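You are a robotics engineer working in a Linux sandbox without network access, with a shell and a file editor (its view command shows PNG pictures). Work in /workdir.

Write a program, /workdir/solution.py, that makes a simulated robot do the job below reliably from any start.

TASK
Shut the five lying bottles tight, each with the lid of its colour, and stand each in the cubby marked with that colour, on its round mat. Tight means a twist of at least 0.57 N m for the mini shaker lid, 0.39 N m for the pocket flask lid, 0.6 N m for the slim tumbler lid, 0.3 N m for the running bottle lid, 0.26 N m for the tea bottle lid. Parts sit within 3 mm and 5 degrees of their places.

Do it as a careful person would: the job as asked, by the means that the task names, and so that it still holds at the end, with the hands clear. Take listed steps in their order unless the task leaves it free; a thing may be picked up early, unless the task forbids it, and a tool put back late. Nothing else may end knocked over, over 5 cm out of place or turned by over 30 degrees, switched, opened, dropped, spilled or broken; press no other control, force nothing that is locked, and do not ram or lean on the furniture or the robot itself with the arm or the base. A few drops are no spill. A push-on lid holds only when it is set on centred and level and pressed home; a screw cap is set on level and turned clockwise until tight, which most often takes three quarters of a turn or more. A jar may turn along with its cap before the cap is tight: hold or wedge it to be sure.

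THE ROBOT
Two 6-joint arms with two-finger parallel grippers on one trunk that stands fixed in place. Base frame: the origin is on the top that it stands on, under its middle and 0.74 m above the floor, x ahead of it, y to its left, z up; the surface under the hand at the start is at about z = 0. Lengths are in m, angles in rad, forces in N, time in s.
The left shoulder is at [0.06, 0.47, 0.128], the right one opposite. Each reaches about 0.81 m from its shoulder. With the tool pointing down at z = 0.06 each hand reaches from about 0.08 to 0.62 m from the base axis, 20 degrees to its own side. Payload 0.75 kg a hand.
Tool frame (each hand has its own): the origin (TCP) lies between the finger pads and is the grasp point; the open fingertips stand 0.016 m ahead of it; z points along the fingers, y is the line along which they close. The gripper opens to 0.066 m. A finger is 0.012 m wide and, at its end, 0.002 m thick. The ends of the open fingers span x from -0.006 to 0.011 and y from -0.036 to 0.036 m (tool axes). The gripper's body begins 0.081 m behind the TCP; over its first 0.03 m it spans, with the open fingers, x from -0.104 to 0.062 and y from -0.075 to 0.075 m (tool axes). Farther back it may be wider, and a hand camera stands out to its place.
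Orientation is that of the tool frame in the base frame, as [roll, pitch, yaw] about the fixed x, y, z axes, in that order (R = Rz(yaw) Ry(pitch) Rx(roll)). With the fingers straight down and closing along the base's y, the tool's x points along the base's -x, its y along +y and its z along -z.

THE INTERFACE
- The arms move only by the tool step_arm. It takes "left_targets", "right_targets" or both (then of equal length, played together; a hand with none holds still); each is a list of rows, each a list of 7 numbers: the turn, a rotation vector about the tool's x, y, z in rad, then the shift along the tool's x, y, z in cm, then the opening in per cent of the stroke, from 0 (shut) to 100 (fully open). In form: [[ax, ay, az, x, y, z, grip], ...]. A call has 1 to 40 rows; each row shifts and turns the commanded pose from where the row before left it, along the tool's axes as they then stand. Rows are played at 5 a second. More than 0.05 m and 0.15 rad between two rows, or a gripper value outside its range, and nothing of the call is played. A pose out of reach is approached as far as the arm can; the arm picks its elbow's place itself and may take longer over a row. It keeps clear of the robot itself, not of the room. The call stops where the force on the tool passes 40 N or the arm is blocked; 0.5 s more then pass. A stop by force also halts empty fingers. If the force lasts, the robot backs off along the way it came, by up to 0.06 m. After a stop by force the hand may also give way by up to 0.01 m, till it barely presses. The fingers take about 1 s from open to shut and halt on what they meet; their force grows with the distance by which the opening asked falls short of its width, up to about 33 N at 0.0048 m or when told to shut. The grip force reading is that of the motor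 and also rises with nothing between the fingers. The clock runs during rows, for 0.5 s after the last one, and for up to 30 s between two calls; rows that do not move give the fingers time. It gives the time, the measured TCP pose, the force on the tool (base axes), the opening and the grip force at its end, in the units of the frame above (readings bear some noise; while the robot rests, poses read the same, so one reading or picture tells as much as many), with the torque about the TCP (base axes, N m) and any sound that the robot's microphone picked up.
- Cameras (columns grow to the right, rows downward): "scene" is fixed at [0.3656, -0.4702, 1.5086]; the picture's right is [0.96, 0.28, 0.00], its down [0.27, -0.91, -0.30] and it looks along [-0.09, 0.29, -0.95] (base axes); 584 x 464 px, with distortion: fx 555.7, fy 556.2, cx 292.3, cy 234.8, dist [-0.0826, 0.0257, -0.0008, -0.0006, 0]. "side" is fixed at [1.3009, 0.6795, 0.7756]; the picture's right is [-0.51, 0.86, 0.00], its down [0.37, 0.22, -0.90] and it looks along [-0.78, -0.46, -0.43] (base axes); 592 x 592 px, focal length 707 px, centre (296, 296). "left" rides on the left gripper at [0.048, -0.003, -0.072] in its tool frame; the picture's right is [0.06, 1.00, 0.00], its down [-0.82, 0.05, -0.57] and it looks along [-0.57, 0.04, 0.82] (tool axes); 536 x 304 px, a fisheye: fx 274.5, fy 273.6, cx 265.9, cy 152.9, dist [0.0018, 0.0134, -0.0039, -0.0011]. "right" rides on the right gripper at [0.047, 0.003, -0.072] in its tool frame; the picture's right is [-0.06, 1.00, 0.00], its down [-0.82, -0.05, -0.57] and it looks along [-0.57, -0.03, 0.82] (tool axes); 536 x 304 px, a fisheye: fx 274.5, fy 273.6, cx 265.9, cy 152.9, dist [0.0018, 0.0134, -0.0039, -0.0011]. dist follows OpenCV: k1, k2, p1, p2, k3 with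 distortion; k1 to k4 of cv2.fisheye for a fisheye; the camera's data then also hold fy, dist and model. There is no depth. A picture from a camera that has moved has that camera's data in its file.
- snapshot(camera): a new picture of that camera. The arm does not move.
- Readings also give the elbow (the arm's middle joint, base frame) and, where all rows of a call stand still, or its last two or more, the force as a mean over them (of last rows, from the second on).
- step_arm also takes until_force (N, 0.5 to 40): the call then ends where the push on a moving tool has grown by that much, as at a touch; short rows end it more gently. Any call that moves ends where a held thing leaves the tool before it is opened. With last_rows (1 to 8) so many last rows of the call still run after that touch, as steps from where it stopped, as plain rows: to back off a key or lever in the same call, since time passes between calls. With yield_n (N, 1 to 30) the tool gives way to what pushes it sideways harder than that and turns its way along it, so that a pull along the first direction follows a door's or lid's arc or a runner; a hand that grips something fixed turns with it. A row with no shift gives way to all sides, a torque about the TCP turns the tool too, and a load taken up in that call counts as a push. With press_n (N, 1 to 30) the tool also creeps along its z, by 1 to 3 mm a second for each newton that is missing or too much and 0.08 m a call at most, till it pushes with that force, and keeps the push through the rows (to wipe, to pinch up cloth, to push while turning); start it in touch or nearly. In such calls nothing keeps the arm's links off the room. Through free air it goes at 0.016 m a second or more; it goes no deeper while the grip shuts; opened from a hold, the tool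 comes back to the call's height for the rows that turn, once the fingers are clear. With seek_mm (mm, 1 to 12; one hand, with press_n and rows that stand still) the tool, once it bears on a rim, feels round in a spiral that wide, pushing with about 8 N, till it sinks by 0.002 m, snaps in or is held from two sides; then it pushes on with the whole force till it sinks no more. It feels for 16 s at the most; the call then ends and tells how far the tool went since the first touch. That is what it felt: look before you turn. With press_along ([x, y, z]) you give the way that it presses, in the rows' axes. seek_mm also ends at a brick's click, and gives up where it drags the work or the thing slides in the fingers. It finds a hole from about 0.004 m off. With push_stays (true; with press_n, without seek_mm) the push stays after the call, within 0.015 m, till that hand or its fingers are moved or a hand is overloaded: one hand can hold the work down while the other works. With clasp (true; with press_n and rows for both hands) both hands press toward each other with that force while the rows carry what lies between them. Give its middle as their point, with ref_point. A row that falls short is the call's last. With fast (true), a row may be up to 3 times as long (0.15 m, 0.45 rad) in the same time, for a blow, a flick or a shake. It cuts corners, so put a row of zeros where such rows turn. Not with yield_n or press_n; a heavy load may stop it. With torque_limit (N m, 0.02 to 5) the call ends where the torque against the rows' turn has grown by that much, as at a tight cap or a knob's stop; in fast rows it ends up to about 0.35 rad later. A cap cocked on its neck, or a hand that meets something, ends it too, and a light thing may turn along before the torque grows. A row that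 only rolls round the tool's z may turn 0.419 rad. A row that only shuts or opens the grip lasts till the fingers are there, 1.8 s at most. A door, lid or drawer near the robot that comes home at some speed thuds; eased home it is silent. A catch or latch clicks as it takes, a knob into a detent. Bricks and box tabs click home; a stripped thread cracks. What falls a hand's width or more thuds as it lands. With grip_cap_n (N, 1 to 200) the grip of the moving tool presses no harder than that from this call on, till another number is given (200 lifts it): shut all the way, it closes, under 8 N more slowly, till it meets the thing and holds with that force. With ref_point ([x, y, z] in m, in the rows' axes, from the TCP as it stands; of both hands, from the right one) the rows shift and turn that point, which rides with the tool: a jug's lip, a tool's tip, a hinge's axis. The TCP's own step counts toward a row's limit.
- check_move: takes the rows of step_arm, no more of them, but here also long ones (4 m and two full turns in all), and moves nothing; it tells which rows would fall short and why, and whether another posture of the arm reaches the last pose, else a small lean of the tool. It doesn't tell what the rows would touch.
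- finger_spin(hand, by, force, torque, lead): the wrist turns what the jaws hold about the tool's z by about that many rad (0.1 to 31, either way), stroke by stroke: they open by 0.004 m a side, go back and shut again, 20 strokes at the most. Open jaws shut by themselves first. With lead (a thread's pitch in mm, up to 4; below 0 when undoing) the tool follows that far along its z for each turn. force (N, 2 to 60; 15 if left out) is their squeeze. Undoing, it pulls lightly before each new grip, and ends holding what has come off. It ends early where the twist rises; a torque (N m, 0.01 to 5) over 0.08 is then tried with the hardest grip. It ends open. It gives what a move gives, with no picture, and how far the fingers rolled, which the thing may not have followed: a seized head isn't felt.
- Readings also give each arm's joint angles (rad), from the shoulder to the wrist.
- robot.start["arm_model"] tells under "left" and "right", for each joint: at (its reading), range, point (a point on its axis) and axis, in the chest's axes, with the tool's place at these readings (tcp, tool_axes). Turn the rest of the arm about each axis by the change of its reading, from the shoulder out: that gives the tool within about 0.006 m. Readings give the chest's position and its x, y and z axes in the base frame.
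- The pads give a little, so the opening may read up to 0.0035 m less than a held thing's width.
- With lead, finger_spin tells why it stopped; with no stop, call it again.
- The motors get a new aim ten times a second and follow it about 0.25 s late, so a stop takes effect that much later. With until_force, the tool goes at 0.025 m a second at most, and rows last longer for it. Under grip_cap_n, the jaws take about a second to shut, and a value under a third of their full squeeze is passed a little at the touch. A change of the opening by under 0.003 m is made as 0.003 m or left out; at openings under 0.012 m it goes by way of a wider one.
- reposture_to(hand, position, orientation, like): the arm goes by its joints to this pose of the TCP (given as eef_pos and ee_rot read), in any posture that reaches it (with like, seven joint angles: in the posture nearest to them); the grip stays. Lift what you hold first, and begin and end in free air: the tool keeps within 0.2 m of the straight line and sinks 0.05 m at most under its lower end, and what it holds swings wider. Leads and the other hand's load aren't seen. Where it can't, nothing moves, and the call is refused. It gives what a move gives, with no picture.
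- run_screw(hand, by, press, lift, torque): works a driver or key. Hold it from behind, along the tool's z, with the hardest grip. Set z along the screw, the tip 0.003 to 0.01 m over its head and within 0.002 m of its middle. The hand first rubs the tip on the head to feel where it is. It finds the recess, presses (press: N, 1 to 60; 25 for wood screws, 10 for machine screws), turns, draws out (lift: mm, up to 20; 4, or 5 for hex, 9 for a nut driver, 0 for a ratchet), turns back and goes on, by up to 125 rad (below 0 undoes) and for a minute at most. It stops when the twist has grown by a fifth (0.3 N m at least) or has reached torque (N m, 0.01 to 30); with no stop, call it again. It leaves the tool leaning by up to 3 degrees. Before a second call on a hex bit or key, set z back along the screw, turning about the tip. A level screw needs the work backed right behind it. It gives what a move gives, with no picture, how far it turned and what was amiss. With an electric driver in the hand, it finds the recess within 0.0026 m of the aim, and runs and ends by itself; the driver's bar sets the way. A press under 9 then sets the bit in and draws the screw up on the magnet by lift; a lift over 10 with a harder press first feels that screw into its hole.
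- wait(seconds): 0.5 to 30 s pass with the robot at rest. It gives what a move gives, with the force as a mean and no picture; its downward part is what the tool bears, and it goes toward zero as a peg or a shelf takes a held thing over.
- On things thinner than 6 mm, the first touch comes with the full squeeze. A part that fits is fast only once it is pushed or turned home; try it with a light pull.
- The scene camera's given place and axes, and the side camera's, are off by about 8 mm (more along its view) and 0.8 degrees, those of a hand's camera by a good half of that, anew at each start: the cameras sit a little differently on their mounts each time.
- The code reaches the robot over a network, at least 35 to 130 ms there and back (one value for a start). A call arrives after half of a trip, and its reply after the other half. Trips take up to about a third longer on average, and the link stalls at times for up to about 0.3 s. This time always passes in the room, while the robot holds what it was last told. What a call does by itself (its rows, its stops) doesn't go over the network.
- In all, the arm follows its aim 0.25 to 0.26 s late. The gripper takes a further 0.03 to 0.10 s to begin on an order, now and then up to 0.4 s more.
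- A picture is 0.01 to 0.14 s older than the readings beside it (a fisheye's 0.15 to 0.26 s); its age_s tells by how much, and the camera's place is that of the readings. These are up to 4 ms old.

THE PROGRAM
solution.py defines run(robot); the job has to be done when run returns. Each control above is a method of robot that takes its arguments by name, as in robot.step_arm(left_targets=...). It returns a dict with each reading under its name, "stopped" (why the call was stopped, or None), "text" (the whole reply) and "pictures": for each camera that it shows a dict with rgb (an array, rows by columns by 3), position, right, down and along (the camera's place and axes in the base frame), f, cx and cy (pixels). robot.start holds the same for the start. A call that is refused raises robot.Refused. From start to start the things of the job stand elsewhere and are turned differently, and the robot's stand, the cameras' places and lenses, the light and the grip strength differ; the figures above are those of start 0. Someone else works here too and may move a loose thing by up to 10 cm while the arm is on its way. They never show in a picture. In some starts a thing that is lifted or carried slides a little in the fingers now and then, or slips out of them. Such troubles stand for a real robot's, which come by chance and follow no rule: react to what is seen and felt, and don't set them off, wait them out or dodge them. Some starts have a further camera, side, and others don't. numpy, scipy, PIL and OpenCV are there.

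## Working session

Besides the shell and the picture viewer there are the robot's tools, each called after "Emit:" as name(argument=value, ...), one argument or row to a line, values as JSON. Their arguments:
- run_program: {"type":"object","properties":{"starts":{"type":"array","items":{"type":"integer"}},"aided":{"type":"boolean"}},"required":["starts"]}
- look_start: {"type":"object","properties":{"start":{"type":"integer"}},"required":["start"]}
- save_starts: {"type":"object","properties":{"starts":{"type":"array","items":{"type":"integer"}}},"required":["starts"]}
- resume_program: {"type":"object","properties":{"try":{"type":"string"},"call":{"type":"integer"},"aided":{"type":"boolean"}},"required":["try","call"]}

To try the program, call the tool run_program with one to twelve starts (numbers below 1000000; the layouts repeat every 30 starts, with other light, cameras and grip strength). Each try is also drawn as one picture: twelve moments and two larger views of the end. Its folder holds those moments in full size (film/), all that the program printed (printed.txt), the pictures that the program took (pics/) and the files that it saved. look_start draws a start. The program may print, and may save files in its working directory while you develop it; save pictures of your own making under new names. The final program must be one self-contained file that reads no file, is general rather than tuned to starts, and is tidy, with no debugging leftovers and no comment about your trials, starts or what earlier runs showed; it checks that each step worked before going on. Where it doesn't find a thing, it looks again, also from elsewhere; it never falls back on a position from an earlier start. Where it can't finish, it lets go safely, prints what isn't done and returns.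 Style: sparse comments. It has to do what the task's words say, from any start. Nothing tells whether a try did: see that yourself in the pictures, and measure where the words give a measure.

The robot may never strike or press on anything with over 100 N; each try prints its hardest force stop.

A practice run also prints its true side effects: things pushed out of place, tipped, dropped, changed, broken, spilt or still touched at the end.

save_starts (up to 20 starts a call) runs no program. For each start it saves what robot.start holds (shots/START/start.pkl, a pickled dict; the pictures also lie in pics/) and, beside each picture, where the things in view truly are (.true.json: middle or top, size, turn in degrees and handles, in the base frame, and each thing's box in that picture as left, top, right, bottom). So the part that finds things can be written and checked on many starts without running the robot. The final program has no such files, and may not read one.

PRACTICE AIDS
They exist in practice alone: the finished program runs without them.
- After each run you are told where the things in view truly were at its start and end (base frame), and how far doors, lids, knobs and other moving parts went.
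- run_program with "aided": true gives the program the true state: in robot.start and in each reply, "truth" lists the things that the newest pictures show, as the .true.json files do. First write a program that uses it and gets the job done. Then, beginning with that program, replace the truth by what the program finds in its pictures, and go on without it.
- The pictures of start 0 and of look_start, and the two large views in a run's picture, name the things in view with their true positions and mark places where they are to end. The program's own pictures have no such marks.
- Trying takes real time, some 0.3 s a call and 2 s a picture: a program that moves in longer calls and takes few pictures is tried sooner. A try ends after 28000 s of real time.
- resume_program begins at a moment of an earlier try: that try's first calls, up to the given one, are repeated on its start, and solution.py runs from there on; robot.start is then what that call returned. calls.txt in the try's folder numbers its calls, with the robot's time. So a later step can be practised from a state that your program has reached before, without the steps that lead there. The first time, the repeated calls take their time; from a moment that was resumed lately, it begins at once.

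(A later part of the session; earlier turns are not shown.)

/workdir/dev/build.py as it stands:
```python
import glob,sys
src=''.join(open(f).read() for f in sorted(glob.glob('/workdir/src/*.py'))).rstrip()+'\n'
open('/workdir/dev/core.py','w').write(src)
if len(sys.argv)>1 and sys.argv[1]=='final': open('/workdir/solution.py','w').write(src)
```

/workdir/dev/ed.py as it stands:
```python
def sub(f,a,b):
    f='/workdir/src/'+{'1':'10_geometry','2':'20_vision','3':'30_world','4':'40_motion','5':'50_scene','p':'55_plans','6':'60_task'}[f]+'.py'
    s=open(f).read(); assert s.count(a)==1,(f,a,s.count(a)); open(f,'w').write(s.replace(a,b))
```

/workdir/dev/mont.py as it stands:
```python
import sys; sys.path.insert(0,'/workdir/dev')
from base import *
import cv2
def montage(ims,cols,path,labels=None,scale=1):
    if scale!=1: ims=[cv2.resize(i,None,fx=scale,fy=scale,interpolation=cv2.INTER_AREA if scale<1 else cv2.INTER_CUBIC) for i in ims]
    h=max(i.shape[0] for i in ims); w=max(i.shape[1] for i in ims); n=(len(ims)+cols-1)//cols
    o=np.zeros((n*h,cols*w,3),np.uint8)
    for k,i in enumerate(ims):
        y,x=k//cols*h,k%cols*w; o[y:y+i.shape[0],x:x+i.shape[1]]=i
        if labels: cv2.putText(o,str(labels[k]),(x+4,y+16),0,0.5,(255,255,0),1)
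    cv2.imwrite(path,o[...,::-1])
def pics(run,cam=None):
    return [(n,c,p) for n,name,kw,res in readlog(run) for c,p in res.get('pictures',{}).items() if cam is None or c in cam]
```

```bash
cd /workdir; cat dev/wrap.py; cat dev/fin.py; cat dev/fin2.py; cat dev/g.sh
```

```text
"""dev harness: logs, overlays, errors against the truth, saved states"""
import core, pickle, time, builtins, traceback
from core import *
from base import Log
from aid import truth_frame,diff
np.set_printoptions(precision=2,suppress=True,linewidth=200)
G={}
def note(*a): builtins.print(G['r'].n,*a,file=G['f'],flush=True)
def say(*a):
    note(*a)
    if a[0] in ('Setback:',) or str(a[0]).startswith('Not'): builtins.print(G['r'].n,*[str(x)[:150] for x in a])
    if a[0]=='Setback:': note(traceback.format_exc(limit=-4))
core.print=say
def short(t): return t.shape.tint[:2]+('L' if t.shape is t.model.lid else 'S' if t.shape is t.model.shut else '') if hasattr(t,'model') else 'rack'
_snap=World.snapshot
def snap(w,name):
    res=w.robot.snapshot(camera=name); w.views[name]=View(res['pictures'][name],w.views[name].white); G['truth']={t['name']:t for t in res.get('truth',[])}
World.snapshot=snap
_study=World.study
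def study(w,name):
    T0=w.cameras[name].T; S=_study(w,name); out=[]
    for t,x in S.items():
        if x.support+x.against<8: continue
        e=''; tr=G.get('truth',{}).get(getattr(t,'name',0))
        if tr and t.found:
            sh,T=truth_frame(tr)
            if 'lid' in t.name: T=shift([*tr['centre'][:2],tr['foot_top_z'][0]])
            e='(%.0f,%.0f,%.0f'%tuple((t.T-T)[:3,3]*1000)+('|%.0fd)'%(angle_between(t.T[:3,2],T[:3,2])/DEG) if angle_between(t.T[:3,2],T[:3,2])>1.5*DEG else ')')
        out.append('%s%s:%d/%d%s'%(short(t),'*'*bool(t.parent),x.support,x.against,e))
    note('look',name,'d%.1f'%(apart(T0,w.cameras[name].T)[0]*1000),' '.join(out),' '.join('MISS '+short(t) for t in w.wanted if not t.found))
    if S: np.save('dbg_%03d.npy'%w.robot.n,np.vstack([np.c_[x.pixels,np.where(x.sure<.3,0,1+(np.abs(x.miss)>1))] for x in S.values()]))
    return S
World.study=study
def save(job):
    r=job.world.robot; job.world.robot=None; pickle.dump(job,open('w_%03d.pkl'%r.n,'wb')); job.world.robot=r
def trace(cls,name,keep=False):
    f=getattr(cls,name)
    def g(s,*a,**k):
        note('>',name,*[getattr(x,'side',None) or short(x) for x in a if isinstance(x,(Arm,Thing))])
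        if keep: save(s)
        return f(s,*a,**k)
    g.__name__=name; setattr(cls,name,g)
for n in ('pick','stand','close_on','release','put_aside','let_go','survey','seat','carry_in','free_hand','put_down_here','lower'): trace(Job,n)
for n in ('next_step','set_on','screw'): trace(Job,n,True)
_glide=Arm.glide
def glide(a,T,*x,**k):
    _glide(a,T,*x,**k); note('  glide',a.side[0],diff(T,a.T).round(1),'q3 %.2f'%a.q[2])
Arm.glide=glide
_next=Job.next_step
def next_step(j):
    step,plan=_next(j); say('STEP',step.__name__,short(plan[0]),plan[1][0],j.world.reading['clock'],'nudge'*bool(j.world.nudge)); return step,plan
Job.next_step=next_step
_roll=Arm.roll
def roll(a,angle,step,lead=0.,**k):
    h=a.heading; s=_roll(a,angle,step,lead,**k); o=a.world.arms[OTHER[a.side]]
    if step<.3: note('  roll %.2f of %.2f'%(h-a.heading,angle),k,'STOP'*bool(s),'tw %.2f hw %.1f'%(a.twist,o.width*1000),'turned %.1f'%(o.load.turned if o.load else 0),a.world.reading.get('sound') or '')
    return s
Arm.roll=roll
_call=Arm.call
def call(a,*x,**k):
    r=_call(a,*x,**k)
    if r.get('sound') or r['stopped'] and 'torque_limit' not in k: note('  event',r.get('sound'),r['stopped'])
    if 'seek_mm' in k: note('  seek')
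    return r
Arm.call=call
_off=Job.off_mat
def off(j,b):
    d=_off(j,b); note('  off',short(b),'held'*bool(b.parent),(d[:2]*1000).round(1)); return d
Job.off_mat=off
_cs=World.check_slip
def cs(w,name,t):
    r,L=t.rest,t.local; _cs(w,name,t)
    if t.rest is not r: note('  slip',short(t),(np.array(apart(inverse(L),inverse(t.local)))*[1000,1/DEG]).round(1))
World.check_slip=cs
def start(robot):
    G['r']=Log(robot); G['f']=open('debug.txt','w'); G['t']=time.time(); return G['r']
def resume(robot,run,n):
    r=start(robot); r.n=n; job=pickle.load(open('/workdir/runs/%s/w_%03d.pkl'%(run,n),'rb')); job.world.robot=r
    for t in job.world.wanted:
        m=MODELS[t.model.tint]; t.shape=m.lid if t.shape is t.model.lid else m.shut if t.shape is t.model.shut else m.bottle; t.model=m
    return job
def steps(job,count=99):
    while count and not all(b.shelved for b in job.bottles.values()):
        step,plan=job.next_step(); step(*plan); count-=1
def full(robot,patience=3):
    import events
    r=start(robot); events.install('events.pkl'); Job.PATIENCE=patience
    try: core.run(r)
    except Exception: note(traceback.format_exc()); builtins.print('CRASH',traceback.format_exc(limit=-2)[-500:])
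    builtins.print('end',G['r'].n,G['r'].last['clock'],'real %.0f'%(time.time()-G['t']))
"""last estimated offset from the mat against the truth"""
import re,glob,sys,numpy as np
from base import readlog
N={'bl':('pocket flask',-2),'gr':('running bottle',-1),'or':('tea bottle',0),'pi':('mini shaker',1),'cr':('slim tumbler',2)}
R={k:[] for k in N}
for d in sorted(sum((glob.glob('/workdir/runs/'+p) for p in sys.argv[1].split(',')),[])):
    s=int(d.split('start')[1])%30; x0,y0=(.2135,.05) if s in(0,4,9,11,17,21,26,27) else (.1635,0) if s in (6,7,14,15,20,22) else (.2135,0)
    last={}
    for n,k,kw,r in readlog(d):
        for t in r.get('truth',[]) if k=='snapshot' else []: last[t['name']]=t
    txt=open(d+'/debug.txt').read()
    for k,(name,i) in N.items():
        m=re.findall(r'off %sS  \[ *(-?[\d.]+) +(-?[\d.]+) *\]'%k,txt); t=last[name]
        e=(np.array(t['centre'][:2])-[x0,y0+.128*i])*1000
        if m and np.abs(e).max()<9: R[k].append([*map(float,m[-1]),*e,len(m)-2,s,x0])
for k,a in R.items():
    a=np.array(a); d=a[:,2:4]-a[:,:2]; r=np.hypot(a[:,2],a[:,3]); print(k,len(a),'true mean',a[:,2:4].mean(0).round(1),'sd',a[:,2:4].std(0).round(1),'| true-est',d.mean(0).round(1),d.std(0).round(1),'| worst',np.sort(r)[-4:].round(1),'re-entries %.1f'%a[:,4].mean())
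"""per release in a cubby: held estimate, free estimate, truth before and after"""
import re,glob,sys,numpy as np
from base import readlog
np.set_printoptions(precision=1,suppress=True,linewidth=200)
N={'bl':('pocket flask',-2),'gr':('running bottle',-1),'or':('tea bottle',0),'pi':('mini shaker',1),'cr':('slim tumbler',2)}
R={k:[] for k in N}; tags={k:[] for k in N}
for d in sorted(sum((glob.glob('/workdir/runs/'+p) for p in sys.argv[1].split(',')),[])):
    s=int(d.split('start')[1])%30; x0,y0=(.2135,.05) if s in(0,4,9,11,17,21,26,27) else (.1635,0) if s in (6,7,14,15,20,22) else (.2135,0)
    T={n:{t['name']:t for t in r.get('truth',[])} for n,k,kw,r in readlog(d) if k=='snapshot'}
    L=open(d+'/debug.txt').read().split('\n'); held=None
    for l in L:
        m=re.match(r'(\d+) +off (..)S (held)? ?\[ *(-?[\d.]+) +(-?[\d.]+) *\]',l)
        if not m: continue
        if m[3]: held=[float(m[4]),float(m[5])]
        elif held:
            name,i=N[m[2]]; t=T[int(m[1])].get(name)
            if t: R[m[2]].append([*held,float(m[4]),float(m[5]),*((np.array(t['centre'][:2])-[x0,y0+.128*i])*1000),x0]); tags[m[2]].append('%s/%s'%(d[14:],m[1]))
            held=None
for k,a in R.items():
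    a=np.array(a); f=lambda d:'%s+-%s'%(d.mean(0),d.std(0))
    print(k,len(a),'free-held',f(a[:,2:4]-a[:,:2]),'true-held',f(a[:,4:6]-a[:,:2]),'true-free',f(a[:,4:6]-a[:,2:4]),'true-avg',f(a[:,4:6]-.7*a[:,2:4]-.3*a[:,:2]),'|free|',np.percentile(np.hypot(a[:,2],a[:,3]),[50,75,90]))
import pickle; pickle.dump((R,tags),open('/tmp/fin2.pkl','wb'))
#!/bin/bash
# g.sh RUN from to [width]
awk -v a=$2 -v b=$3 '($1 ~ /^[0-9]+$/ && $1>=a && $1<=b)' /workdir/runs/$1/debug.txt | cut -c1-${4:-170}
```

```bash
cd /workdir/dev; python3 - <<'E'
from ed import sub
sub('6',"tolerance = min(0.0025, 0.0018 + 0.0002 * retry + 0.0005 * bottle.setbacks)","tolerance = min(0.0024, 0.0015 + 0.0002 * retry + 0.0005 * bottle.setbacks)")
E
python3 build.py; OMP_NUM_THREADS=1 timeout 500 python3 sim.py 0,6 2>&1 | tail -5; cat ../solution.py; cat events.py | head -40; python3 -c "
for s in (30000,31021,32012,33003,34024,35015,36006,37027,38018,39009,40031,41022): print(s,s%30)"
```

```text
0 [0.2135, 0.05] OK calls 361 t 750 cpu 40 shut P>, shelve P<, shut O>, shelve O<, shut B<, shelve B>, shut C>, shelve C<, move Gl>, shut G<, shelve G>
6 [0.1635, 0] OK calls 361 t 751 cpu 54 shut P>, shelve P<, shut O>, shelve O<, shut B<, shelve B>, shut C>, shelve C<, move Gl>, shut G<, shelve G>
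import sys; sys.path.insert(0,'/workdir/dev')
from wrap import *
def run(robot): full(robot,3)
"""records what changes the belief, so that it can be replayed with other vision code"""
import core,pickle,sys
from core import *
EV=[]; ST={}
def key(t): return (t.model.tint,t.shape is t.model.lid)
def flags(w):
    f={k:(b.shape is b.model.shut,b.shelved) for k,b in w.bottles.items()}
    if f!=ST.get('f'): ST['f']=f; put('flags',f)
def put(*e):
    EV.append(e)
    if 'file' in ST: pickle.dump(e,ST['file']); ST['file'].flush()
def hook(cls,name,rec):
    f=getattr(cls,name)
    def g(s,*a,**k):
        w=getattr(s,'world',s); flags(w); e=rec(s,*a,**k); out=f(s,*a,**k); put(e[0],w.robot.n,*e[1:]); return out
    g.__name__=name; setattr(cls,name,g)
def install(path):
    ST['file']=open(path,'wb')
    hook(Arm,'call',lambda s,control,passed=(),**k:('call',s.side,list(passed)))
    hook(World,'snapshot',lambda s,name:('snap',name))
    hook(World,'study',lambda s,name:('study',name))
    hook(World,'find_rack',lambda s,name:('find_rack',name))
    hook(Job,'attach',lambda s,arm,t,grip,toward:('attach',arm.side,key(t),grip,toward))
    hook(Job,'release',lambda s,arm,width=OPEN,sigma=.003:('release',arm.side,sigma))
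    hook(World,'centre',lambda s,frame,t,h,axes:('centre',key(frame) if isinstance(frame,Thing) else frame.parent.side,key(t),h,axes))
    un=Thing.unsettle
    def unsettle(t,by=.008):
        if sys._getframe(1).f_code.co_name in('seat','set_on'): put('unsettle',0,key(t),by)
        un(t,by)
    Thing.unsettle=unsettle
if __name__=='__main__':
    import sys
    from base import readlog
    run='/workdir/runs/'+sys.argv[1]; L=readlog(run)
    class End(BaseException): pass
    class Fake:
        class Refused(Exception): pass
        n=0; start=L[0][3]
        def __getattr__(s,name):
            def f(**kw):
30000 0
31021 1
32012 2
33003 3
34024 4
35015 5
36006 6
37027 7
38018 8
39009 9
40031 11
41022 12
```

Emit:
run_program(
  starts=[30000,31021,32012,33003,34024,35015,36006,37027,38018,39009,40045,41039],
  aided=false,
)

```text
start 30000: the program ran to its end; ended at 1341 s after 747 calls; force stops 0; side effects: none; picture: runs/030_start30000/film.png
truly, at the start (base frame, m): mini shaker middle [0.358, -0.395, 0.028], turned 95.0 degrees; pocket flask middle [0.397, 0.337, 0.024], turned 95.0 degrees; slim tumbler middle [0.408, -0.161, 0.027], turned 103.0 degrees; running bottle middle [0.332, 0.479, 0.027], turned 101.0 degrees; tea bottle middle [0.372, -0.262, 0.026], turned 93.0 degrees; mini shaker lid middle [0.35, 0.063, 0.015], turned 98.0 degrees; pocket flask lid middle [0.422, -0.07, 0.016], turned 97.0 degrees; slim tumbler lid middle [0.328, 0.161, 0.014], turned 100.0 degrees; running bottle lid middle [0.451, 0.048, 0.018], turned 98.0 degrees; tea bottle lid middle [0.384, 0.258, 0.014], turned 94.0 degrees
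truly, at the end (base frame, m): mini shaker middle [0.215, 0.178, 0.085], turned 123.0 degrees; pocket flask middle [0.213, -0.206, 0.091], turned 27.0 degrees; slim tumbler middle [0.215, 0.306, 0.08], turned 124.0 degrees; running bottle middle [0.215, -0.079, 0.091], turned 43.0 degrees; tea bottle middle [0.213, 0.049, 0.087], turned 154.0 degrees; mini shaker lid middle [0.215, 0.178, 0.156], turned -125.0 degrees; pocket flask lid middle [0.213, -0.206, 0.17], turned -159.0 degrees; slim tumbler lid middle [0.215, 0.306, 0.145], turned -128.0 degrees; running bottle lid middle [0.215, -0.079, 0.172], turned 94.0 degrees; tea bottle lid middle [0.213, 0.049, 0.16], turned 156.0 degrees
end 747 1340.5 real 2662

start 31021: the program ran to its end; ended at 1387 s after 816 calls; force stops 0; side effects: none; picture: runs/030_start31021/film.png
truly, at the start (base frame, m): mini shaker middle [0.433, -0.413, 0.028], turned 99.0 degrees; pocket flask middle [0.381, 0.29, 0.024], turned 93.0 degrees; slim tumbler middle [0.412, -0.194, 0.027], turned 94.0 degrees; running bottle middle [0.301, 0.434, 0.027], turned 109.0 degrees; tea bottle middle [0.377, -0.298, 0.026], turned 89.0 degrees; mini shaker lid middle [0.393, 0.043, 0.015], turned 102.0 degrees; pocket flask lid middle [0.389, -0.118, 0.016], turned 95.0 degrees; slim tumbler lid middle [0.385, 0.137, 0.014], turned 91.0 degrees; running bottle lid middle [0.478, 0.022, 0.018], turned 106.0 degrees; tea bottle lid middle [0.426, 0.221, 0.014], turned 90.0 degrees
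truly, at the end (base frame, m): mini shaker middle [0.214, 0.127, 0.085], turned 140.0 degrees; pocket flask middle [0.211, -0.256, 0.091], turned -7.0 degrees; slim tumbler middle [0.214, 0.255, 0.08], turned 138.0 degrees; running bottle middle [0.213, -0.127, 0.091], turned 36.0 degrees; tea bottle middle [0.213, 0.0, 0.087], turned -90.0 degrees; mini shaker lid middle [0.214, 0.127, 0.156], turned -108.0 degrees; pocket flask lid middle [0.211, -0.256, 0.17], turned 17.0 degrees; slim tumbler lid middle [0.214, 0.255, 0.145], turned -120.0 degrees; running bottle lid middle [0.213, -0.127, 0.172], turned 45.0 degrees; tea bottle lid middle [0.213, 0.0, 0.16], turned -76.0 degrees
end 816 1387.0 real 2721

start 32012: the program ran to its end; ended at 1308 s after 739 calls; force stops 0; side effects: none; picture: runs/030_start32012/film.png
truly, at the start (base frame, m): mini shaker middle [0.336, -0.409, 0.028], turned 77.0 degrees; pocket flask middle [0.43, 0.309, 0.024], turned 84.0 degrees; slim tumbler middle [0.353, -0.227, 0.027], turned 84.0 degrees; running bottle middle [0.379, 0.4, 0.027], turned 95.0 degrees; tea bottle middle [0.371, -0.306, 0.026], turned 88.0 degrees; mini shaker lid middle [0.469, 0.028, 0.015], turned 80.0 degrees; pocket flask lid middle [0.375, -0.095, 0.016], turned 86.0 degrees; slim tumbler lid middle [0.38, 0.104, 0.014], turned 81.0 degrees; running bottle lid middle [0.451, -0.042, 0.018], turned 92.0 degrees; tea bottle lid middle [0.429, 0.211, 0.014], turned 89.0 degrees
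truly, at the end (base frame, m): mini shaker middle [0.213, 0.129, 0.085], turned 149.0 degrees; pocket flask middle [0.215, -0.256, 0.091], turned 7.0 degrees; slim tumbler middle [0.215, 0.256, 0.08], turned 153.0 degrees; running bottle middle [0.213, -0.128, 0.091], turned 38.0 degrees; tea bottle middle [0.213, 0.0, 0.087], turned 132.0 degrees; mini shaker lid middle [0.213, 0.129, 0.156], turned -32.0 degrees; pocket flask lid middle [0.215, -0.256, 0.17], turned -86.0 degrees; slim tumbler lid middle [0.215, 0.256, 0.145], turned -125.0 degrees; running bottle lid middle [0.213, -0.128, 0.172], turned 47.0 degrees; tea bottle lid middle [0.213, 0.0, 0.16], turned -39.0 degrees
end 739 1307.5 real 2580

start 33003: the program ran to its end; ended at 1289 s after 708 calls; force stops 0; side effects: none; picture: runs/030_start33003/film.png
truly, at the start (base frame, m): mini shaker middle [0.305, -0.413, 0.028], turned 81.0 degrees; pocket flask middle [0.41, 0.28, 0.024], turned 91.0 degrees; slim tumbler middle [0.395, -0.211, 0.027], turned 96.0 degrees; running bottle middle [0.289, 0.399, 0.027], turned 95.0 degrees; tea bottle middle [0.389, -0.31, 0.026], turned 84.0 degrees; mini shaker lid middle [0.412, 0.032, 0.015], turned 84.0 degrees; pocket flask lid middle [0.408, -0.128, 0.016], turned 93.0 degrees; slim tumbler lid middle [0.352, 0.119, 0.014], turned 93.0 degrees; running bottle lid middle [0.361, -0.043, 0.018], turned 92.0 degrees; tea bottle lid middle [0.482, 0.202, 0.014], turned 85.0 degrees
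truly, at the end (base frame, m): mini shaker middle [0.213, 0.128, 0.085], turned 149.0 degrees; pocket flask middle [0.214, -0.256, 0.091], turned 11.0 degrees; slim tumbler middle [0.214, 0.255, 0.08], turned 140.0 degrees; running bottle middle [0.215, -0.129, 0.091], turned 19.0 degrees; tea bottle middle [0.214, -0.001, 0.087], turned 147.0 degrees; mini shaker lid middle [0.213, 0.128, 0.156], turned -126.0 degrees; pocket flask lid middle [0.214, -0.256, 0.17], turned 34.0 degrees; slim tumbler lid middle [0.214, 0.255, 0.145], turned -123.0 degrees; running bottle lid middle [0.215, -0.129, 0.172], turned -55.0 degrees; tea bottle lid middle [0.214, -0.001, 0.16], turned 149.0 degrees
end 708 1289.3 real 2609

start 34024: the program ran to its end; ended at 1505 s after 842 calls; force stops 0; side effects: none; picture: runs/030_start34024/film.png
truly, at the start (base frame, m): mini shaker middle [0.383, -0.379, 0.028], turned 82.0 degrees; pocket flask middle [0.387, 0.357, 0.024], turned 90.0 degrees; slim tumbler middle [0.371, -0.183, 0.027], turned 86.0 degrees; running bottle middle [0.405, 0.519, 0.027], turned 81.0 degrees; tea bottle middle [0.375, -0.275, 0.026], turned 85.0 degrees; mini shaker lid middle [0.483, 0.068, 0.015], turned 85.0 degrees; pocket flask lid middle [0.376, -0.051, 0.016], turned 92.0 degrees; slim tumbler lid middle [0.386, 0.149, 0.014], turned 83.0 degrees; running bottle lid middle [0.372, 0.072, 0.018], turned 78.0 degrees; tea bottle lid middle [0.462, 0.239, 0.014], turned 86.0 degrees
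truly, at the end (base frame, m): mini shaker middle [0.214, 0.178, 0.085], turned 140.0 degrees; pocket flask middle [0.213, -0.206, 0.091], turned 15.0 degrees; slim tumbler middle [0.214, 0.307, 0.08], turned 138.0 degrees; running bottle middle [0.213, -0.079, 0.091], turned 43.0 degrees; tea bottle middle [0.212, 0.05, 0.087], turned 155.0 degrees; mini shaker lid middle [0.214, 0.178, 0.156], turned 27.0 degrees; pocket flask lid middle [0.213, -0.206, 0.17], turned -73.0 degrees; slim tumbler lid middle [0.214, 0.307, 0.145], turned 146.0 degrees; running bottle lid middle [0.213, -0.079, 0.172], turned -35.0 degrees; tea bottle lid middle [0.212, 0.05, 0.16], turned -166.0 degrees
end 842 1505.1 real 2966

start 35015: the program ran to its end; ended at 1364 s after 777 calls; force stops 0; side effects: none; picture: runs/030_start35015/film.png
truly, at the start (base frame, m): mini shaker middle [0.339, -0.427, 0.028], turned 88.0 degrees; pocket flask middle [0.399, 0.293, 0.024], turned 90.0 degrees; slim tumbler middle [0.355, -0.2, 0.027], turned 83.0 degrees; running bottle middle [0.41, 0.376, 0.027], turned 92.0 degrees; tea bottle middle [0.416, -0.321, 0.026], turned 88.0 degrees; mini shaker lid middle [0.39, 0.027, 0.015], turned 91.0 degrees; pocket flask lid middle [0.389, -0.114, 0.016], turned 92.0 degrees; slim tumbler lid middle [0.389, 0.13, 0.014], turned 80.0 degrees; running bottle lid middle [0.46, -0.069, 0.018], turned 89.0 degrees; tea bottle lid middle [0.479, 0.196, 0.014], turned 89.0 degrees
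truly, at the end (base frame, m): mini shaker middle [0.214, 0.127, 0.085], turned 94.0 degrees; pocket flask middle [0.214, -0.257, 0.091], turned 25.0 degrees; slim tumbler middle [0.215, 0.256, 0.08], turned 132.0 degrees; running bottle middle [0.213, -0.128, 0.091], turned -11.0 degrees; tea bottle middle [0.213, -0.001, 0.087], turned -92.0 degrees; mini shaker lid middle [0.214, 0.127, 0.156], turned -158.0 degrees; pocket flask lid middle [0.214, -0.257, 0.17], turned 46.0 degrees; slim tumbler lid middle [0.215, 0.256, 0.145], turned -135.0 degrees; running bottle lid middle [0.213, -0.128, 0.172], turned -94.0 degrees; tea bottle lid middle [0.213, -0.001, 0.16], turned -41.0 degrees
end 777 1363.5 real 2831

start 36006: the program ran to its end; ended at 1362 s after 741 calls; force stops 0; side effects: none; picture: runs/030_start36006/film.png
truly, at the start (base frame, m): mini shaker middle [0.353, -0.421, 0.028], turned 88.0 degrees; pocket flask middle [0.336, 0.293, 0.024], turned 94.0 degrees; slim tumbler middle [0.313, -0.191, 0.027], turned 87.0 degrees; running bottle middle [0.32, 0.434, 0.027], turned 78.0 degrees; tea bottle middle [0.317, -0.298, 0.026], turned 92.0 degrees; mini shaker lid middle [0.4, 0.034, 0.015], turned 91.0 degrees; pocket flask lid middle [0.35, -0.115, 0.016], turned 96.0 degrees; slim tumbler lid middle [0.323, 0.141, 0.014], turned 84.0 degrees; running bottle lid middle [0.265, -0.011, 0.018], turned 75.0 degrees; tea bottle lid middle [0.339, 0.222, 0.014], turned 93.0 degrees
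truly, at the end (base frame, m): mini shaker middle [0.164, 0.128, 0.085], turned 150.0 degrees; pocket flask middle [0.163, -0.256, 0.091], turned 62.0 degrees; slim tumbler middle [0.163, 0.256, 0.08], turned 126.0 degrees; running bottle middle [0.164, -0.128, 0.091], turned 26.0 degrees; tea bottle middle [0.164, 0.0, 0.087], turned 123.0 degrees; mini shaker lid middle [0.164, 0.128, 0.156], turned -105.0 degrees; pocket flask lid middle [0.163, -0.256, 0.17], turned 82.0 degrees; slim tumbler lid middle [0.163, 0.256, 0.145], turned -162.0 degrees; running bottle lid middle [0.164, -0.128, 0.172], turned -69.0 degrees; tea bottle lid middle [0.164, 0.0, 0.16], turned 134.0 degrees
128 Setback: the left arm was stopped: stopped in row 5 (left hand): the held thing left the tool; the commanded pose is now the measured one
end 741 1361.6 real 2655

start 37027: the program ran to its end; ended at 1226 s after 695 calls; force stops 0; side effects: none; picture: runs/030_start37027/film.png
truly, at the start (base frame, m): mini shaker middle [0.272, -0.41, 0.028], turned 77.0 degrees; pocket flask middle [0.367, 0.317, 0.024], turned 86.0 degrees; slim tumbler middle [0.314, -0.211, 0.027], turned 85.0 degrees; running bottle middle [0.309, 0.438, 0.027], turned 85.0 degrees; tea bottle middle [0.374, -0.303, 0.026], turned 101.0 degrees; mini shaker lid middle [0.408, 0.026, 0.015], turned 80.0 degrees; pocket flask lid middle [0.328, -0.089, 0.016], turned 88.0 degrees; slim tumbler lid middle [0.336, 0.12, 0.014], turned 82.0 degrees; running bottle lid middle [0.303, -0.011, 0.018], turned 82.0 degrees; tea bottle lid middle [0.318, 0.215, 0.014], turned 102.0 degrees
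truly, at the end (base frame, m): mini shaker middle [0.162, 0.129, 0.085], turned 152.0 degrees; pocket flask middle [0.163, -0.257, 0.091], turned 37.0 degrees; slim tumbler middle [0.165, 0.256, 0.08], turned 157.0 degrees; running bottle middle [0.162, -0.128, 0.091], turned 53.0 degrees; tea bottle middle [0.163, -0.001, 0.087], turned -90.0 degrees; mini shaker lid middle [0.162, 0.129, 0.156], turned 78.0 degrees; pocket flask lid middle [0.163, -0.257, 0.17], turned -121.0 degrees; slim tumbler lid middle [0.165, 0.256, 0.145], turned -118.0 degrees; running bottle lid middle [0.162, -0.128, 0.172], turned -143.0 degrees; tea bottle lid middle [0.163, -0.001, 0.16], turned -66.0 degrees
end 695 1226.1 real 2512

start 38018: the program ran to its end; ended at 532 s after 273 calls; force stops 1, the hardest at 40 N; side effects: none; picture: runs/030_start38018/film.png
truly, at the start (base frame, m): mini shaker middle [0.325, -0.472, 0.028], turned 95.0 degrees; pocket flask middle [0.37, 0.3, 0.024], turned 87.0 degrees; slim tumbler middle [0.426, -0.198, 0.027], turned 85.0 degrees; running bottle middle [0.341, 0.45, 0.027], turned 101.0 degrees; tea bottle middle [0.388, -0.302, 0.026], turned 85.0 degrees; mini shaker lid middle [0.316, -0.014, 0.015], turned 98.0 degrees; pocket flask lid middle [0.333, -0.106, 0.016], turned 89.0 degrees; slim tumbler lid middle [0.448, 0.133, 0.014], turned 82.0 degrees; running bottle lid middle [0.461, 0.018, 0.018], turned 98.0 degrees; tea bottle lid middle [0.479, 0.211, 0.014], turned 86.0 degrees
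truly, at the end (base frame, m): mini shaker middle [0.325, -0.472, 0.028], turned 95.0 degrees; pocket flask middle [0.37, 0.3, 0.024], turned 87.0 degrees; slim tumbler middle [0.426, -0.198, 0.027], turned 85.0 degrees; running bottle middle [0.341, 0.45, 0.027], turned 101.0 degrees; tea bottle middle [0.215, 0.002, 0.087], turned 166.0 degrees; mini shaker lid middle [0.316, -0.014, 0.015], turned 98.0 degrees; pocket flask lid middle [0.333, -0.106, 0.016], turned 89.0 degrees; slim tumbler lid middle [0.448, 0.133, 0.014], turned 82.0 degrees; running bottle lid middle [0.461, 0.018, 0.018], turned 98.0 degrees; tea bottle lid middle [0.215, 0.002, 0.16], turned 179.0 degrees
120 Setback: the way to the orange cubby is not free
165 Setback: the way to the orange cubby is not free
268 Setback: the left arm was stopped: stopped in row 4 (left hand): the force on the tool passed its limit at 40 N (the readings are from after the stop); the com
273 Not done: the mini shaker is not shut tight.
273 Not done: the mini shaker is not on its mat.
273 Not done: the pocket flask is not shut tight.
273 Not done: the pocket flask is not on its mat.
273 Not done: the slim tumbler is not shut tight.
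273 Not done: the slim tumbler is not on its mat.
273 Not done: the running bottle is not shut tight.
273 Not done: the running bottle is not on its mat.
273 Not done: the tea bottle is not on its mat.
end 273 531.9 real 1030

start 39009: the program ran to its end; ended at 1421 s after 803 calls; force stops 0; side effects: none; picture: runs/030_start39009/film.png
truly, at the start (base frame, m): mini shaker middle [0.431, -0.362, 0.028], turned 93.0 degrees; pocket flask middle [0.392, 0.345, 0.024], turned 81.0 degrees; slim tumbler middle [0.429, -0.134, 0.027], turned 99.0 degrees; running bottle middle [0.329, 0.492, 0.027], turned 87.0 degrees; tea bottle middle [0.402, -0.263, 0.026], turned 87.0 degrees; mini shaker lid middle [0.439, 0.096, 0.015], turned 96.0 degrees; pocket flask lid middle [0.314, -0.055, 0.016], turned 83.0 degrees; slim tumbler lid middle [0.371, 0.193, 0.014], turned 96.0 degrees; running bottle lid middle [0.342, 0.044, 0.018], turned 84.0 degrees; tea bottle lid middle [0.474, 0.253, 0.014], turned 88.0 degrees
truly, at the end (base frame, m): mini shaker middle [0.213, 0.178, 0.085], turned 124.0 degrees; pocket flask middle [0.213, -0.206, 0.091], turned 17.0 degrees; slim tumbler middle [0.213, 0.306, 0.08], turned 129.0 degrees; running bottle middle [0.213, -0.077, 0.091], turned 71.0 degrees; tea bottle middle [0.214, 0.05, 0.087], turned 139.0 degrees; mini shaker lid middle [0.213, 0.178, 0.156], turned 174.0 degrees; pocket flask lid middle [0.213, -0.206, 0.17], turned 147.0 degrees; slim tumbler lid middle [0.213, 0.306, 0.145], turned -127.0 degrees; running bottle lid middle [0.213, -0.077, 0.172], turned 7.0 degrees; tea bottle lid middle [0.214, 0.05, 0.16], turned 150.0 degrees
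586 Setback: the pocket flask has slipped in the fingers
end 803 1421.3 real 2758

start 40045: the program ran to its end; ended at 1637 s after 872 calls; force stops 0; side effects: none; picture: runs/030_start40045/film.png
truly, at the start (base frame, m): mini shaker middle [0.375, -0.424, 0.028], turned 95.0 degrees; pocket flask middle [0.426, 0.295, 0.024], turned 86.0 degrees; slim tumbler middle [0.397, -0.22, 0.027], turned 94.0 degrees; running bottle middle [0.301, 0.42, 0.027], turned 106.0 degrees; tea bottle middle [0.404, -0.296, 0.026], turned 91.0 degrees; mini shaker lid middle [0.368, 0.033, 0.015], turned 98.0 degrees; pocket flask lid middle [0.389, -0.111, 0.016], turned 88.0 degrees; slim tumbler lid middle [0.367, 0.111, 0.014], turned 91.0 degrees; running bottle lid middle [0.456, 0.0, 0.018], turned 103.0 degrees; tea bottle lid middle [0.438, 0.223, 0.014], turned 92.0 degrees
truly, at the end (base frame, m): mini shaker middle [0.214, 0.128, 0.085], turned 151.0 degrees; pocket flask middle [0.214, -0.256, 0.091], turned 9.0 degrees; slim tumbler middle [0.397, -0.21, 0.027], turned 94.0 degrees; running bottle middle [0.213, -0.128, 0.091], turned 20.0 degrees; tea bottle middle [0.214, 0.0, 0.087], turned -89.0 degrees; mini shaker lid middle [0.214, 0.128, 0.156], turned 161.0 degrees; pocket flask lid middle [0.214, -0.256, 0.17], turned 44.0 degrees; slim tumbler lid middle [0.376, 0.27, 0.014], turned 31.0 degrees; running bottle lid middle [0.213, -0.128, 0.172], turned 41.0 degrees; tea bottle lid middle [0.214, 0.0, 0.16], turned -82.0 degrees
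208 Setback: the right hand cannot take the slim tumbler
508 Setback: the right hand cannot take the slim tumbler
739 Setback: the right hand cannot take the slim tumbler
798 Setback: the right hand cannot take the slim tumbler
857 Setback: the right hand cannot take the slim tumbler
872 Not done: the slim tumbler is not shut tight.
872 Not done: the slim tumbler is not on its mat.
end 872 1637.3 real 3127

start 41039: the program ran to its end; ended at 1406 s after 798 calls; force stops 0; side effects: none; picture: runs/030_start41039/film.png
truly, at the start (base frame, m): mini shaker middle [0.301, -0.484, 0.028], turned 91.0 degrees; pocket flask middle [0.431, 0.304, 0.024], turned 84.0 degrees; slim tumbler middle [0.352, -0.183, 0.027], turned 94.0 degrees; running bottle middle [0.326, 0.455, 0.027], turned 104.0 degrees; tea bottle middle [0.381, -0.325, 0.026], turned 85.0 degrees; mini shaker lid middle [0.323, -0.027, 0.015], turned 94.0 degrees; pocket flask lid middle [0.377, -0.101, 0.016], turned 86.0 degrees; slim tumbler lid middle [0.323, 0.148, 0.014], turned 91.0 degrees; running bottle lid middle [0.472, 0.031, 0.018], turned 101.0 degrees; tea bottle lid middle [0.465, 0.189, 0.014], turned 86.0 degrees
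truly, at the end (base frame, m): mini shaker middle [0.213, 0.127, 0.085], turned 140.0 degrees; pocket flask middle [0.214, -0.256, 0.091], turned 46.0 degrees; slim tumbler middle [0.215, 0.256, 0.08], turned 93.0 degrees; running bottle middle [0.213, -0.129, 0.091], turned 52.0 degrees; tea bottle middle [0.212, -0.001, 0.087], turned -93.0 degrees; mini shaker lid middle [0.213, 0.127, 0.156], turned -174.0 degrees; pocket flask lid middle [0.214, -0.256, 0.17], turned 26.0 degrees; slim tumbler lid middle [0.215, 0.256, 0.145], turned 160.0 degrees; running bottle lid middle [0.213, -0.129, 0.172], turned 54.0 degrees; tea bottle lid middle [0.212, -0.001, 0.16], turned 4.0 degrees
710 Setback: the running bottle has slipped in the fingers
end 798 1405.5 real 2856
```

```bash
cd /workdir/dev; sh g.sh 030_start38018 95 280 150 | grep -v glide
```

```text
98   roll 0.20 of 0.30 {'torque_limit': 0.312} STOP tw -0.18 hw 48.0 turned 9.1 
99   roll 0.04 of 0.07 {}  tw 0.65 hw 48.0 turned 9.1 
101 > release right
104 look right d1.6 bl:13/1 orS:62/26 
104 > next_step
105 look scene d1.1 pi:14/0 bl:38/0 cr:7/1 gr:44/3 piL:12/4 blL:34/6 crL:19/3 
105 STEP shelve orS r 214.0 
106 > pick right orS
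109 look right d1.3 rack:41/0 bl:29/0 orS:123/0 piL:43/0 crL:18/1 grL:29/0 
111 look right d0.3 rack:40/0 bl:32/2 orS:124/1 piL:46/0 crL:18/0 grL:29/0 
114 look right d0.2 rack:41/0 bl:56/1 gr:15/0 orS:136/0 piL:26/0 crL:20/0 grL:15/1 
114 > close_on right orS
120 look right d0.9 rack:19/0 bl:51/3 gr:9/4 orS*:142/2 piL:18/0 grL:12/0 
120 > carry_in right
120 Setback: the way to the orange cubby is not free
120 Traceback (most recent call last):
120 > let_go
120 > free_hand left
121 > free_hand right
122 > put_aside right
122 > stand right
124 look right d0.4 rack:18/0 gr:55/0 orS*:143/0 
124 > lower right
130 > release right
133 look right d0.6 rack:53/0 bl:22/0 gr:18/0 orS:142/1 crL:14/0 
134 > survey
135 look scene d1.4 pi:42/0 bl:41/1 cr:32/0 gr:44/3 orS:53/0 piL:19/4 blL:42/1 crL:17/3 grL:24/2 
137 look left d0.4 bl:40/0 gr:76/0 orS:17/0 
139 look left d1.2 bl:61/0 cr:8/0 gr:51/0 orS:27/0 crL:25/1 grL:16/0 
141 look left d2.7 rack:153/0 pi:18/9 bl:74/0 cr:8/1 gr:19/0 orS:54/0 blL:22/0 
144 look right d0.4 rack:8/0 pi:61/2 cr:10/1 piL:8/0 blL:58/0 
146 look right d0.4 pi:52/0 cr:69/0 orS:8/0 crL:31/1 grL:18/0 
148 look right d1.1 rack:176/0 bl:27/1 cr:64/0 gr:23/0 orS:48/0 piL:11/0 blL:14/0 
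149 > next_step
150 look scene d0.7 pi:42/0 bl:41/1 cr:32/0 gr:44/3 orS:53/0 piL:19/2 blL:41/1 crL:18/2 grL:24/2 
150 STEP shelve orS r 301.8 
150 > pick right orS
152 look right d1.5 rack:51/0 bl:25/1 gr:39/1 orS:124/3 crL:19/1 
154 look right d0.8 rack:54/0 bl:23/0 gr:38/2 orS:137/1 crL:19/1 
157 look right d1.7 rack:20/2 bl:19/0 gr:53/2 orS:129/0 crL:21/1 
157 > close_on right orS
165 look right d0.4 rack:19/2 bl:11/1 gr:71/3 orS*:135/0 
165 > carry_in right
165 Setback: the way to the orange cubby is not free
165 Traceback (most recent call last):
165 > let_go
165 > free_hand left
166 > free_hand right
168 > put_aside right
168 > stand right
170 look right d0.4 rack:20/0 gr:73/0 orS*:139/0 crL:13/0 
171 > lower right
178 > release right
181 look right d0.5 rack:53/0 bl:23/0 gr:31/1 orS:138/2 crL:17/0 
182 > survey
183 look scene d0.8 pi:43/0 bl:41/1 cr:32/0 gr:44/3 orS:52/0 piL:20/3 blL:43/1 crL:18/2 grL:24/2 
185 look left d1.6 bl:85/0 gr:64/0 orS:49/0 
187 look left d0.8 bl:45/0 cr:18/0 gr:32/0 orS:59/0 crL:29/1 grL:21/0 
189 look left d0.9 rack:156/1 pi:33/1 bl:35/1 orS:82/0 crL:24/2 
192 look right d0.2 rack:10/0 pi:52/1 cr:15/0 piL:30/0 blL:55/0 
194 look right d0.7 pi:23/0 bl:13/1 cr:51/0 orS:15/0 blL:19/0 crL:20/1 grL:24/0 
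196 look right d1.4 rack:169/0 bl:19/0 cr:44/0 gr:25/0 orS:39/1 piL:20/0 blL:56/0 
197 > next_step
198 look scene d0.4 pi:42/0 bl:41/1 cr:32/0 gr:44/3 orS:52/0 piL:19/1 blL:42/1 crL:16/3 grL:24/2 
198 STEP move orS l 388.5 
198 > pick left orS
200 look left d1.1 rack:97/0 cr:7/1 orS:152/0 piL:38/1 blL:47/0 grL:8/0 
202 look left d0.4 rack:91/2 orS:165/0 piL:40/0 blL:47/0 grL:8/0 
206 look left d0.8 rack:61/2 orS:140/7 piL:41/1 blL:16/0 
206 > close_on left orS
212 look left d0.5 rack:43/0 orS*:133/11 piL:37/4 blL:48/2 
212 > put_aside left
212 > stand left
215   slip orS [2.5 0.7]
215 look left d0.0 orS*:77/9 
216 > lower left
221 > release left
224 look left d1.8 orS:134/0 
224 > next_step
225 look scene d1.0 pi:42/0 bl:40/0 cr:33/1 gr:31/3 orS:30/0 piL:19/3 blL:41/1 crL:16/4 grL:24/2 
225 STEP shelve orS l 444.2 
225 > pick left orS
228 look left d1.9 gr:15/0 orS:146/0 
230 look left d0.9 gr:10/0 orS:151/0 
233 look left d1.0 orS:157/0 
233 > close_on left orS
237 look left d0.0 orS*:145/0 
237 > carry_in left
239 look left d0.7 rack:32/0 pi:19/2 orS*:145/1 piL:17/0 
242 look left d0.7 rack:22/0 orS*:151/0 piL:24/0 
244 look left d0.7 rack:17/0 orS*:143/6 piL:14/0 
246 > seat left
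247 look left d1.0 rack:27/0 orS*:112/0 
247 > lower left
248   off orS held [-2.2 -1.8]
251 look left d0.2 rack:26/0 orS*:109/0 
253 > lower left
254   off orS held [0.6 0.5]
254 > release left
257 look left d1.3 rack:47/0 orS:58/4 piL:41/0 
257   off orS  [0.8 1.8]
257   off orS  [0.8 1.8]
263 look left d0.3 rack:45/0 orS:100/3 piL:18/0 
267 look left d0.2 rack:45/0 orS:117/5 piL:7/1 
267 > close_on left orS
268   event None stopped in row 4 (left hand): the force on the tool passed its limit at 40 N (the readings are from after the stop); the commanded po
268 Setback: the left arm was stopped: stopped in row 4 (left hand): the force on the tool passed its limit at 40 N (the readings are from after the s
268 Traceback (most recent call last):
268 > let_go
268 > free_hand right
269 > free_hand left
272 > let_go
272 > free_hand right
272 > free_hand left
273 Not done: the mini shaker is not shut tight.
273 Not done: the mini shaker is not on its mat.
273 Not done: the pocket flask is not shut tight.
273 Not done: the pocket flask is not on its mat.
273 Not done: the slim tumbler is not shut tight.
273 Not done: the slim tumbler is not on its mat.
273 Not done: the running bottle is not shut tight.
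273 Not done: the running bottle is not on its mat.
273 Not done: the tea bottle is not on its mat.
```

View /workdir/runs/030_start38018/film.png

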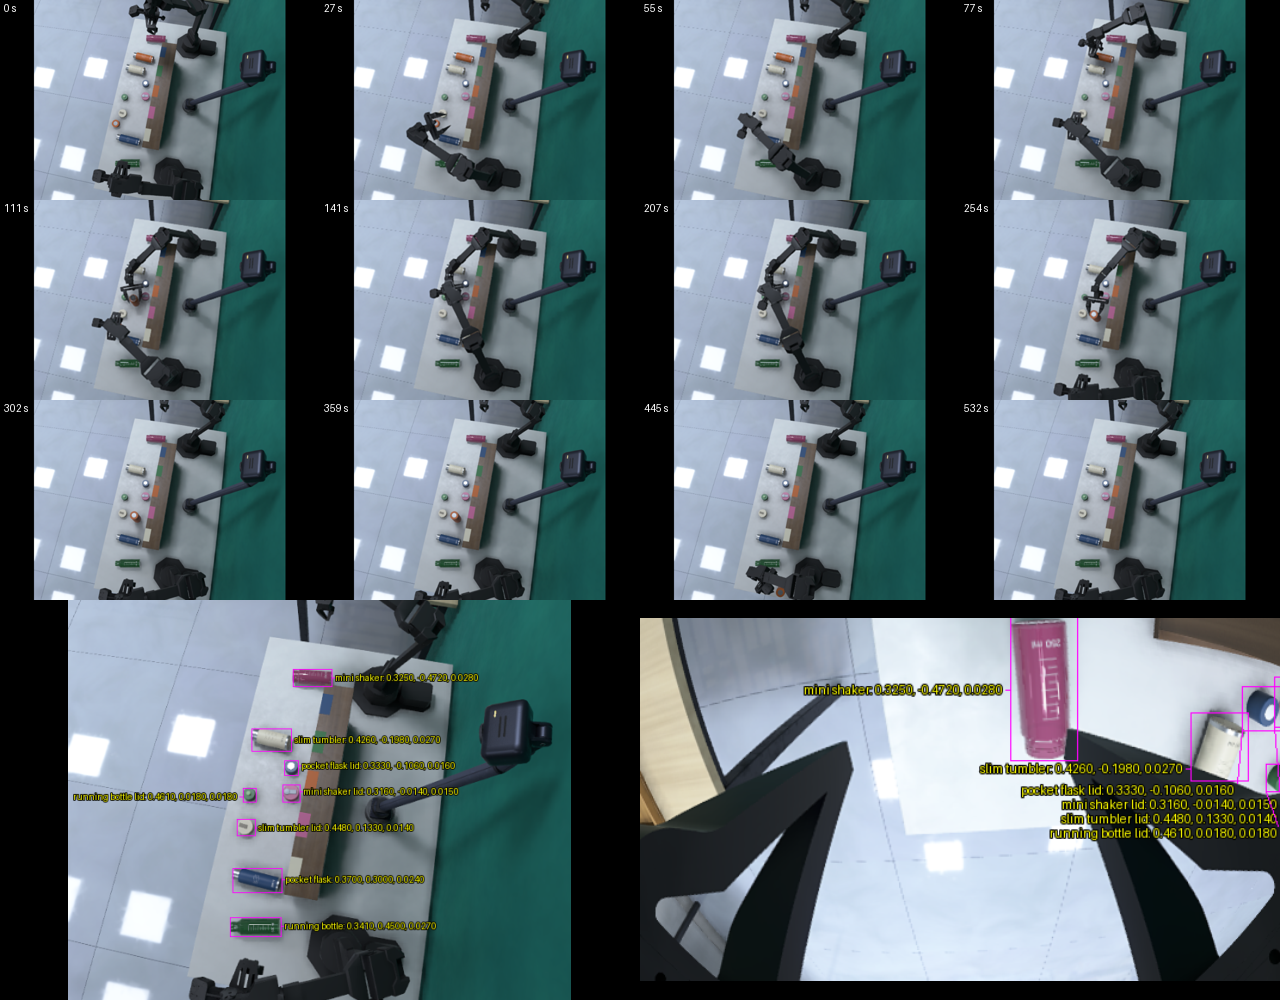

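```bash
cd /workdir/dev; sh g.sh 030_start38018 237 273 190; cat ld.py; cat mz.py | head -30; sed -n 255,272p ../runs/030_start38018/calls.txt | cut -c1-200
```

```text
237 look left d0.0 orS*:145/0 
237 > carry_in left
239 look left d0.7 rack:32/0 pi:19/2 orS*:145/1 piL:17/0 
240   glide l [ 1.1 -0.   0.7 -0.1 -0.   0.2] q3 1.07
242 look left d0.7 rack:22/0 orS*:151/0 piL:24/0 
244 look left d0.7 rack:17/0 orS*:143/6 piL:14/0 
245   glide l [-0.8 -0.6 -1.   0.2  0.4 -0.3] q3 0.67
246 > seat left
247 look left d1.0 rack:27/0 orS*:112/0 
247 > lower left
248   glide l [-1.9 -0.5  2.3 -0.5  0.1 -0. ] q3 0.87
248   off orS held [-2.2 -1.8]
249   glide l [ 0.1 -0.  -4.2  0.2  0.2 -0.1] q3 0.85
250   glide l [ 0.3 -0.2 -0.9 -0.1 -0.1  0.1] q3 0.85
251 look left d0.2 rack:26/0 orS*:109/0 
252   glide l [-1.7 -0.8  1.1 -0.2  0.   0.2] q3 0.85
253   glide l [ 0.2 -0.4 -0.1  0.  -0.  -0.1] q3 0.84
253 > lower left
254   glide l [ 0.5 -0.2  2.4  0.1  0.1 -0.4] q3 0.84
254   off orS held [0.6 0.5]
254 > release left
257 look left d1.3 rack:47/0 orS:58/4 piL:41/0 
257   off orS  [0.8 1.8]
257   off orS  [0.8 1.8]
258   glide l [ 0.8  1.7 -2.7  0.5  0.1  0.2] q3 0.88
259   glide l [ 0.7  1.5 -2.3  0.4  0.1  0.2] q3 0.88
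260   glide l [-0.4  0.2 -2.   0.3  0.1  0.1] q3 0.87
261   glide l [ 0.3 -0.5  1.3 -0.3 -0.3 -0.1] q3 0.86
263 look left d0.3 rack:45/0 orS:100/3 piL:18/0 
264   glide l [ 0.4 -0.7  3.4 -0.6 -0.3 -0.3] q3 0.69
265   glide l [-0.1 -0.4  1.5 -0.4 -0.  -0.2] q3 0.70
267 look left d0.2 rack:45/0 orS:117/5 piL:7/1 
267 > close_on left orS
268   event None stopped in row 4 (left hand): the force on the tool passed its limit at 40 N (the readings are from after the stop); the commanded pose is now the measured one
268 Setback: the left arm was stopped: stopped in row 4 (left hand): the force on the tool passed its limit at 40 N (the readings are from after the stop); the commanded pose is now the meas
268 Traceback (most recent call last):
268 > let_go
268 > free_hand right
269   glide r [ 0.4  1.  -3.5  0.2  0.4  0.1] q3 1.72
269 > free_hand left
270   glide l [-2.2  0.6  4.4 -0.4 -0.3 -0.4] q3 0.76
272 > let_go
272 > free_hand right
272 > free_hand left
273   glide l [-2.2  1.8 -1.7 -0.2  0.5  0.1] q3 1.72
273 Not done: the mini shaker is not shut tight.
273 Not done: the mini shaker is not on its mat.
273 Not done: the pocket flask is not shut tight.
273 Not done: the pocket flask is not on its mat.
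273 Not done: the slim tumbler is not shut tight.
273 Not done: the slim tumbler is not on its mat.
273 Not done: the running bottle is not shut tight.
273 Not done: the running bottle is not on its mat.
273 Not done: the tea bottle is not on its mat.
import sys,pickle,time
import core
from core import *
np.set_printoptions(precision=2,suppress=True,linewidth=200)
import __main__
__main__.Refused=type("Refused",(Exception,),{})
def load(run,n):
    job=pickle.load(open('/workdir/runs/%s/w_%03d.pkl'%(run,n),'rb'))
    for t in [*job.world.bottles.values(),*job.world.lids.values()]:
        m=MODELS[t.model.tint]; t.shape=m.lid if t.shape is t.model.lid else m.shut if t.shape is t.model.shut else m.bottle; t.model=m
    job.world.look=lambda n:{}
    return job
def show(w):
    print('rack',w.rack.T[:3,3]*1000,bearing(w.rack.T[:3,0])/DEG)
    for t in w.wanted: print(t.name,t.found,(t.middle*1000).round(),'lean %.0f'%(t.lean/DEG),'yaw %.0f'%(bearing(t.T[:3,2])/DEG),'cap'*t.capped,'tight'*t.tight,'shelved'*bool(t.shelved),t.moves,t.setbacks)
def why(space,T):
    q=solve_joints(space.side,T)[None]
    c,r=arm_spheres(space.side,q,space.width); c=c[0]
    d=space.rack[1].distance(apply(space.rack[0],c))-r
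    out=[]
    for nm,m in (('up',COVER_LINK==1),('fore',(COVER_LINK>1)&(COVER_LINK<5)),('hand',(COVER_LINK==5)&(COVER_SLIDE==0)),('fing',COVER_SLIDE!=0)):
        out.append('%s %.1f'%(nm,d[m].min()*1000))
    return ' '.join(out)+' q3 %.2f q5 %.2f'%(q[0,2],q[0,4])
from mont import *
import sys,os
# mz.py run/n[:x0:y0:x1:y1],... cols scale gamma
cols=int(sys.argv[2]); sc=float(sys.argv[3]); gam=float(sys.argv[4]) if len(sys.argv)>4 else .7
ims=[];names=[];cache={}
for spec in sys.argv[1].split(','):
    if '/' in spec: run,spec=spec.split('/')
    if run not in cache: cache={run:{n:p['rgb'] for n,c,p in pics('/workdir/runs/'+run)}}
    n,*b=map(int,spec.split(':')); x0,y0,x1,y1=b or (0,0,999,999)
    im=cache[run][n][y0:y1,x0:x1]; im=(255*(im/255.)**gam).astype(np.uint8)
    im=cv2.resize(im,None,fx=sc,fy=sc,interpolation=cv2.INTER_CUBIC)
    f='/workdir/runs/%s/dbg_%03d.npy'%(run,n)
    if os.path.exists(f) and len(sys.argv)<=5:
        for x,y,k in np.load(f): cv2.circle(im,(int((x+.5-x0)*sc),int((y+.5-y0)*sc)),1,[(90,90,255),(0,255,0),(255,0,0)][int(k)],-1)
    ims.append(im); names.append('%s %d'%(run[-2:],n))
montage(ims,cols,'/workdir/pics/m.png',names)
255 503.2 s step_arm
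256 505.8 s step_arm
257 505.9 s snapshot
258 507.3 s step_arm
259 508.5 s step_arm
260 509.7 s step_arm
261 510.9 s step_arm
262 512.7 s step_arm
263 512.8 s snapshot
264 514.1 s step_arm
265 515.3 s step_arm
266 517.3 s step_arm
267 517.4 s snapshot
268 518.9 s step_arm
269 520.5 s step_arm
270 522.1 s step_arm
271 528.9 s step_arm
272 530.0 s step_arm
```

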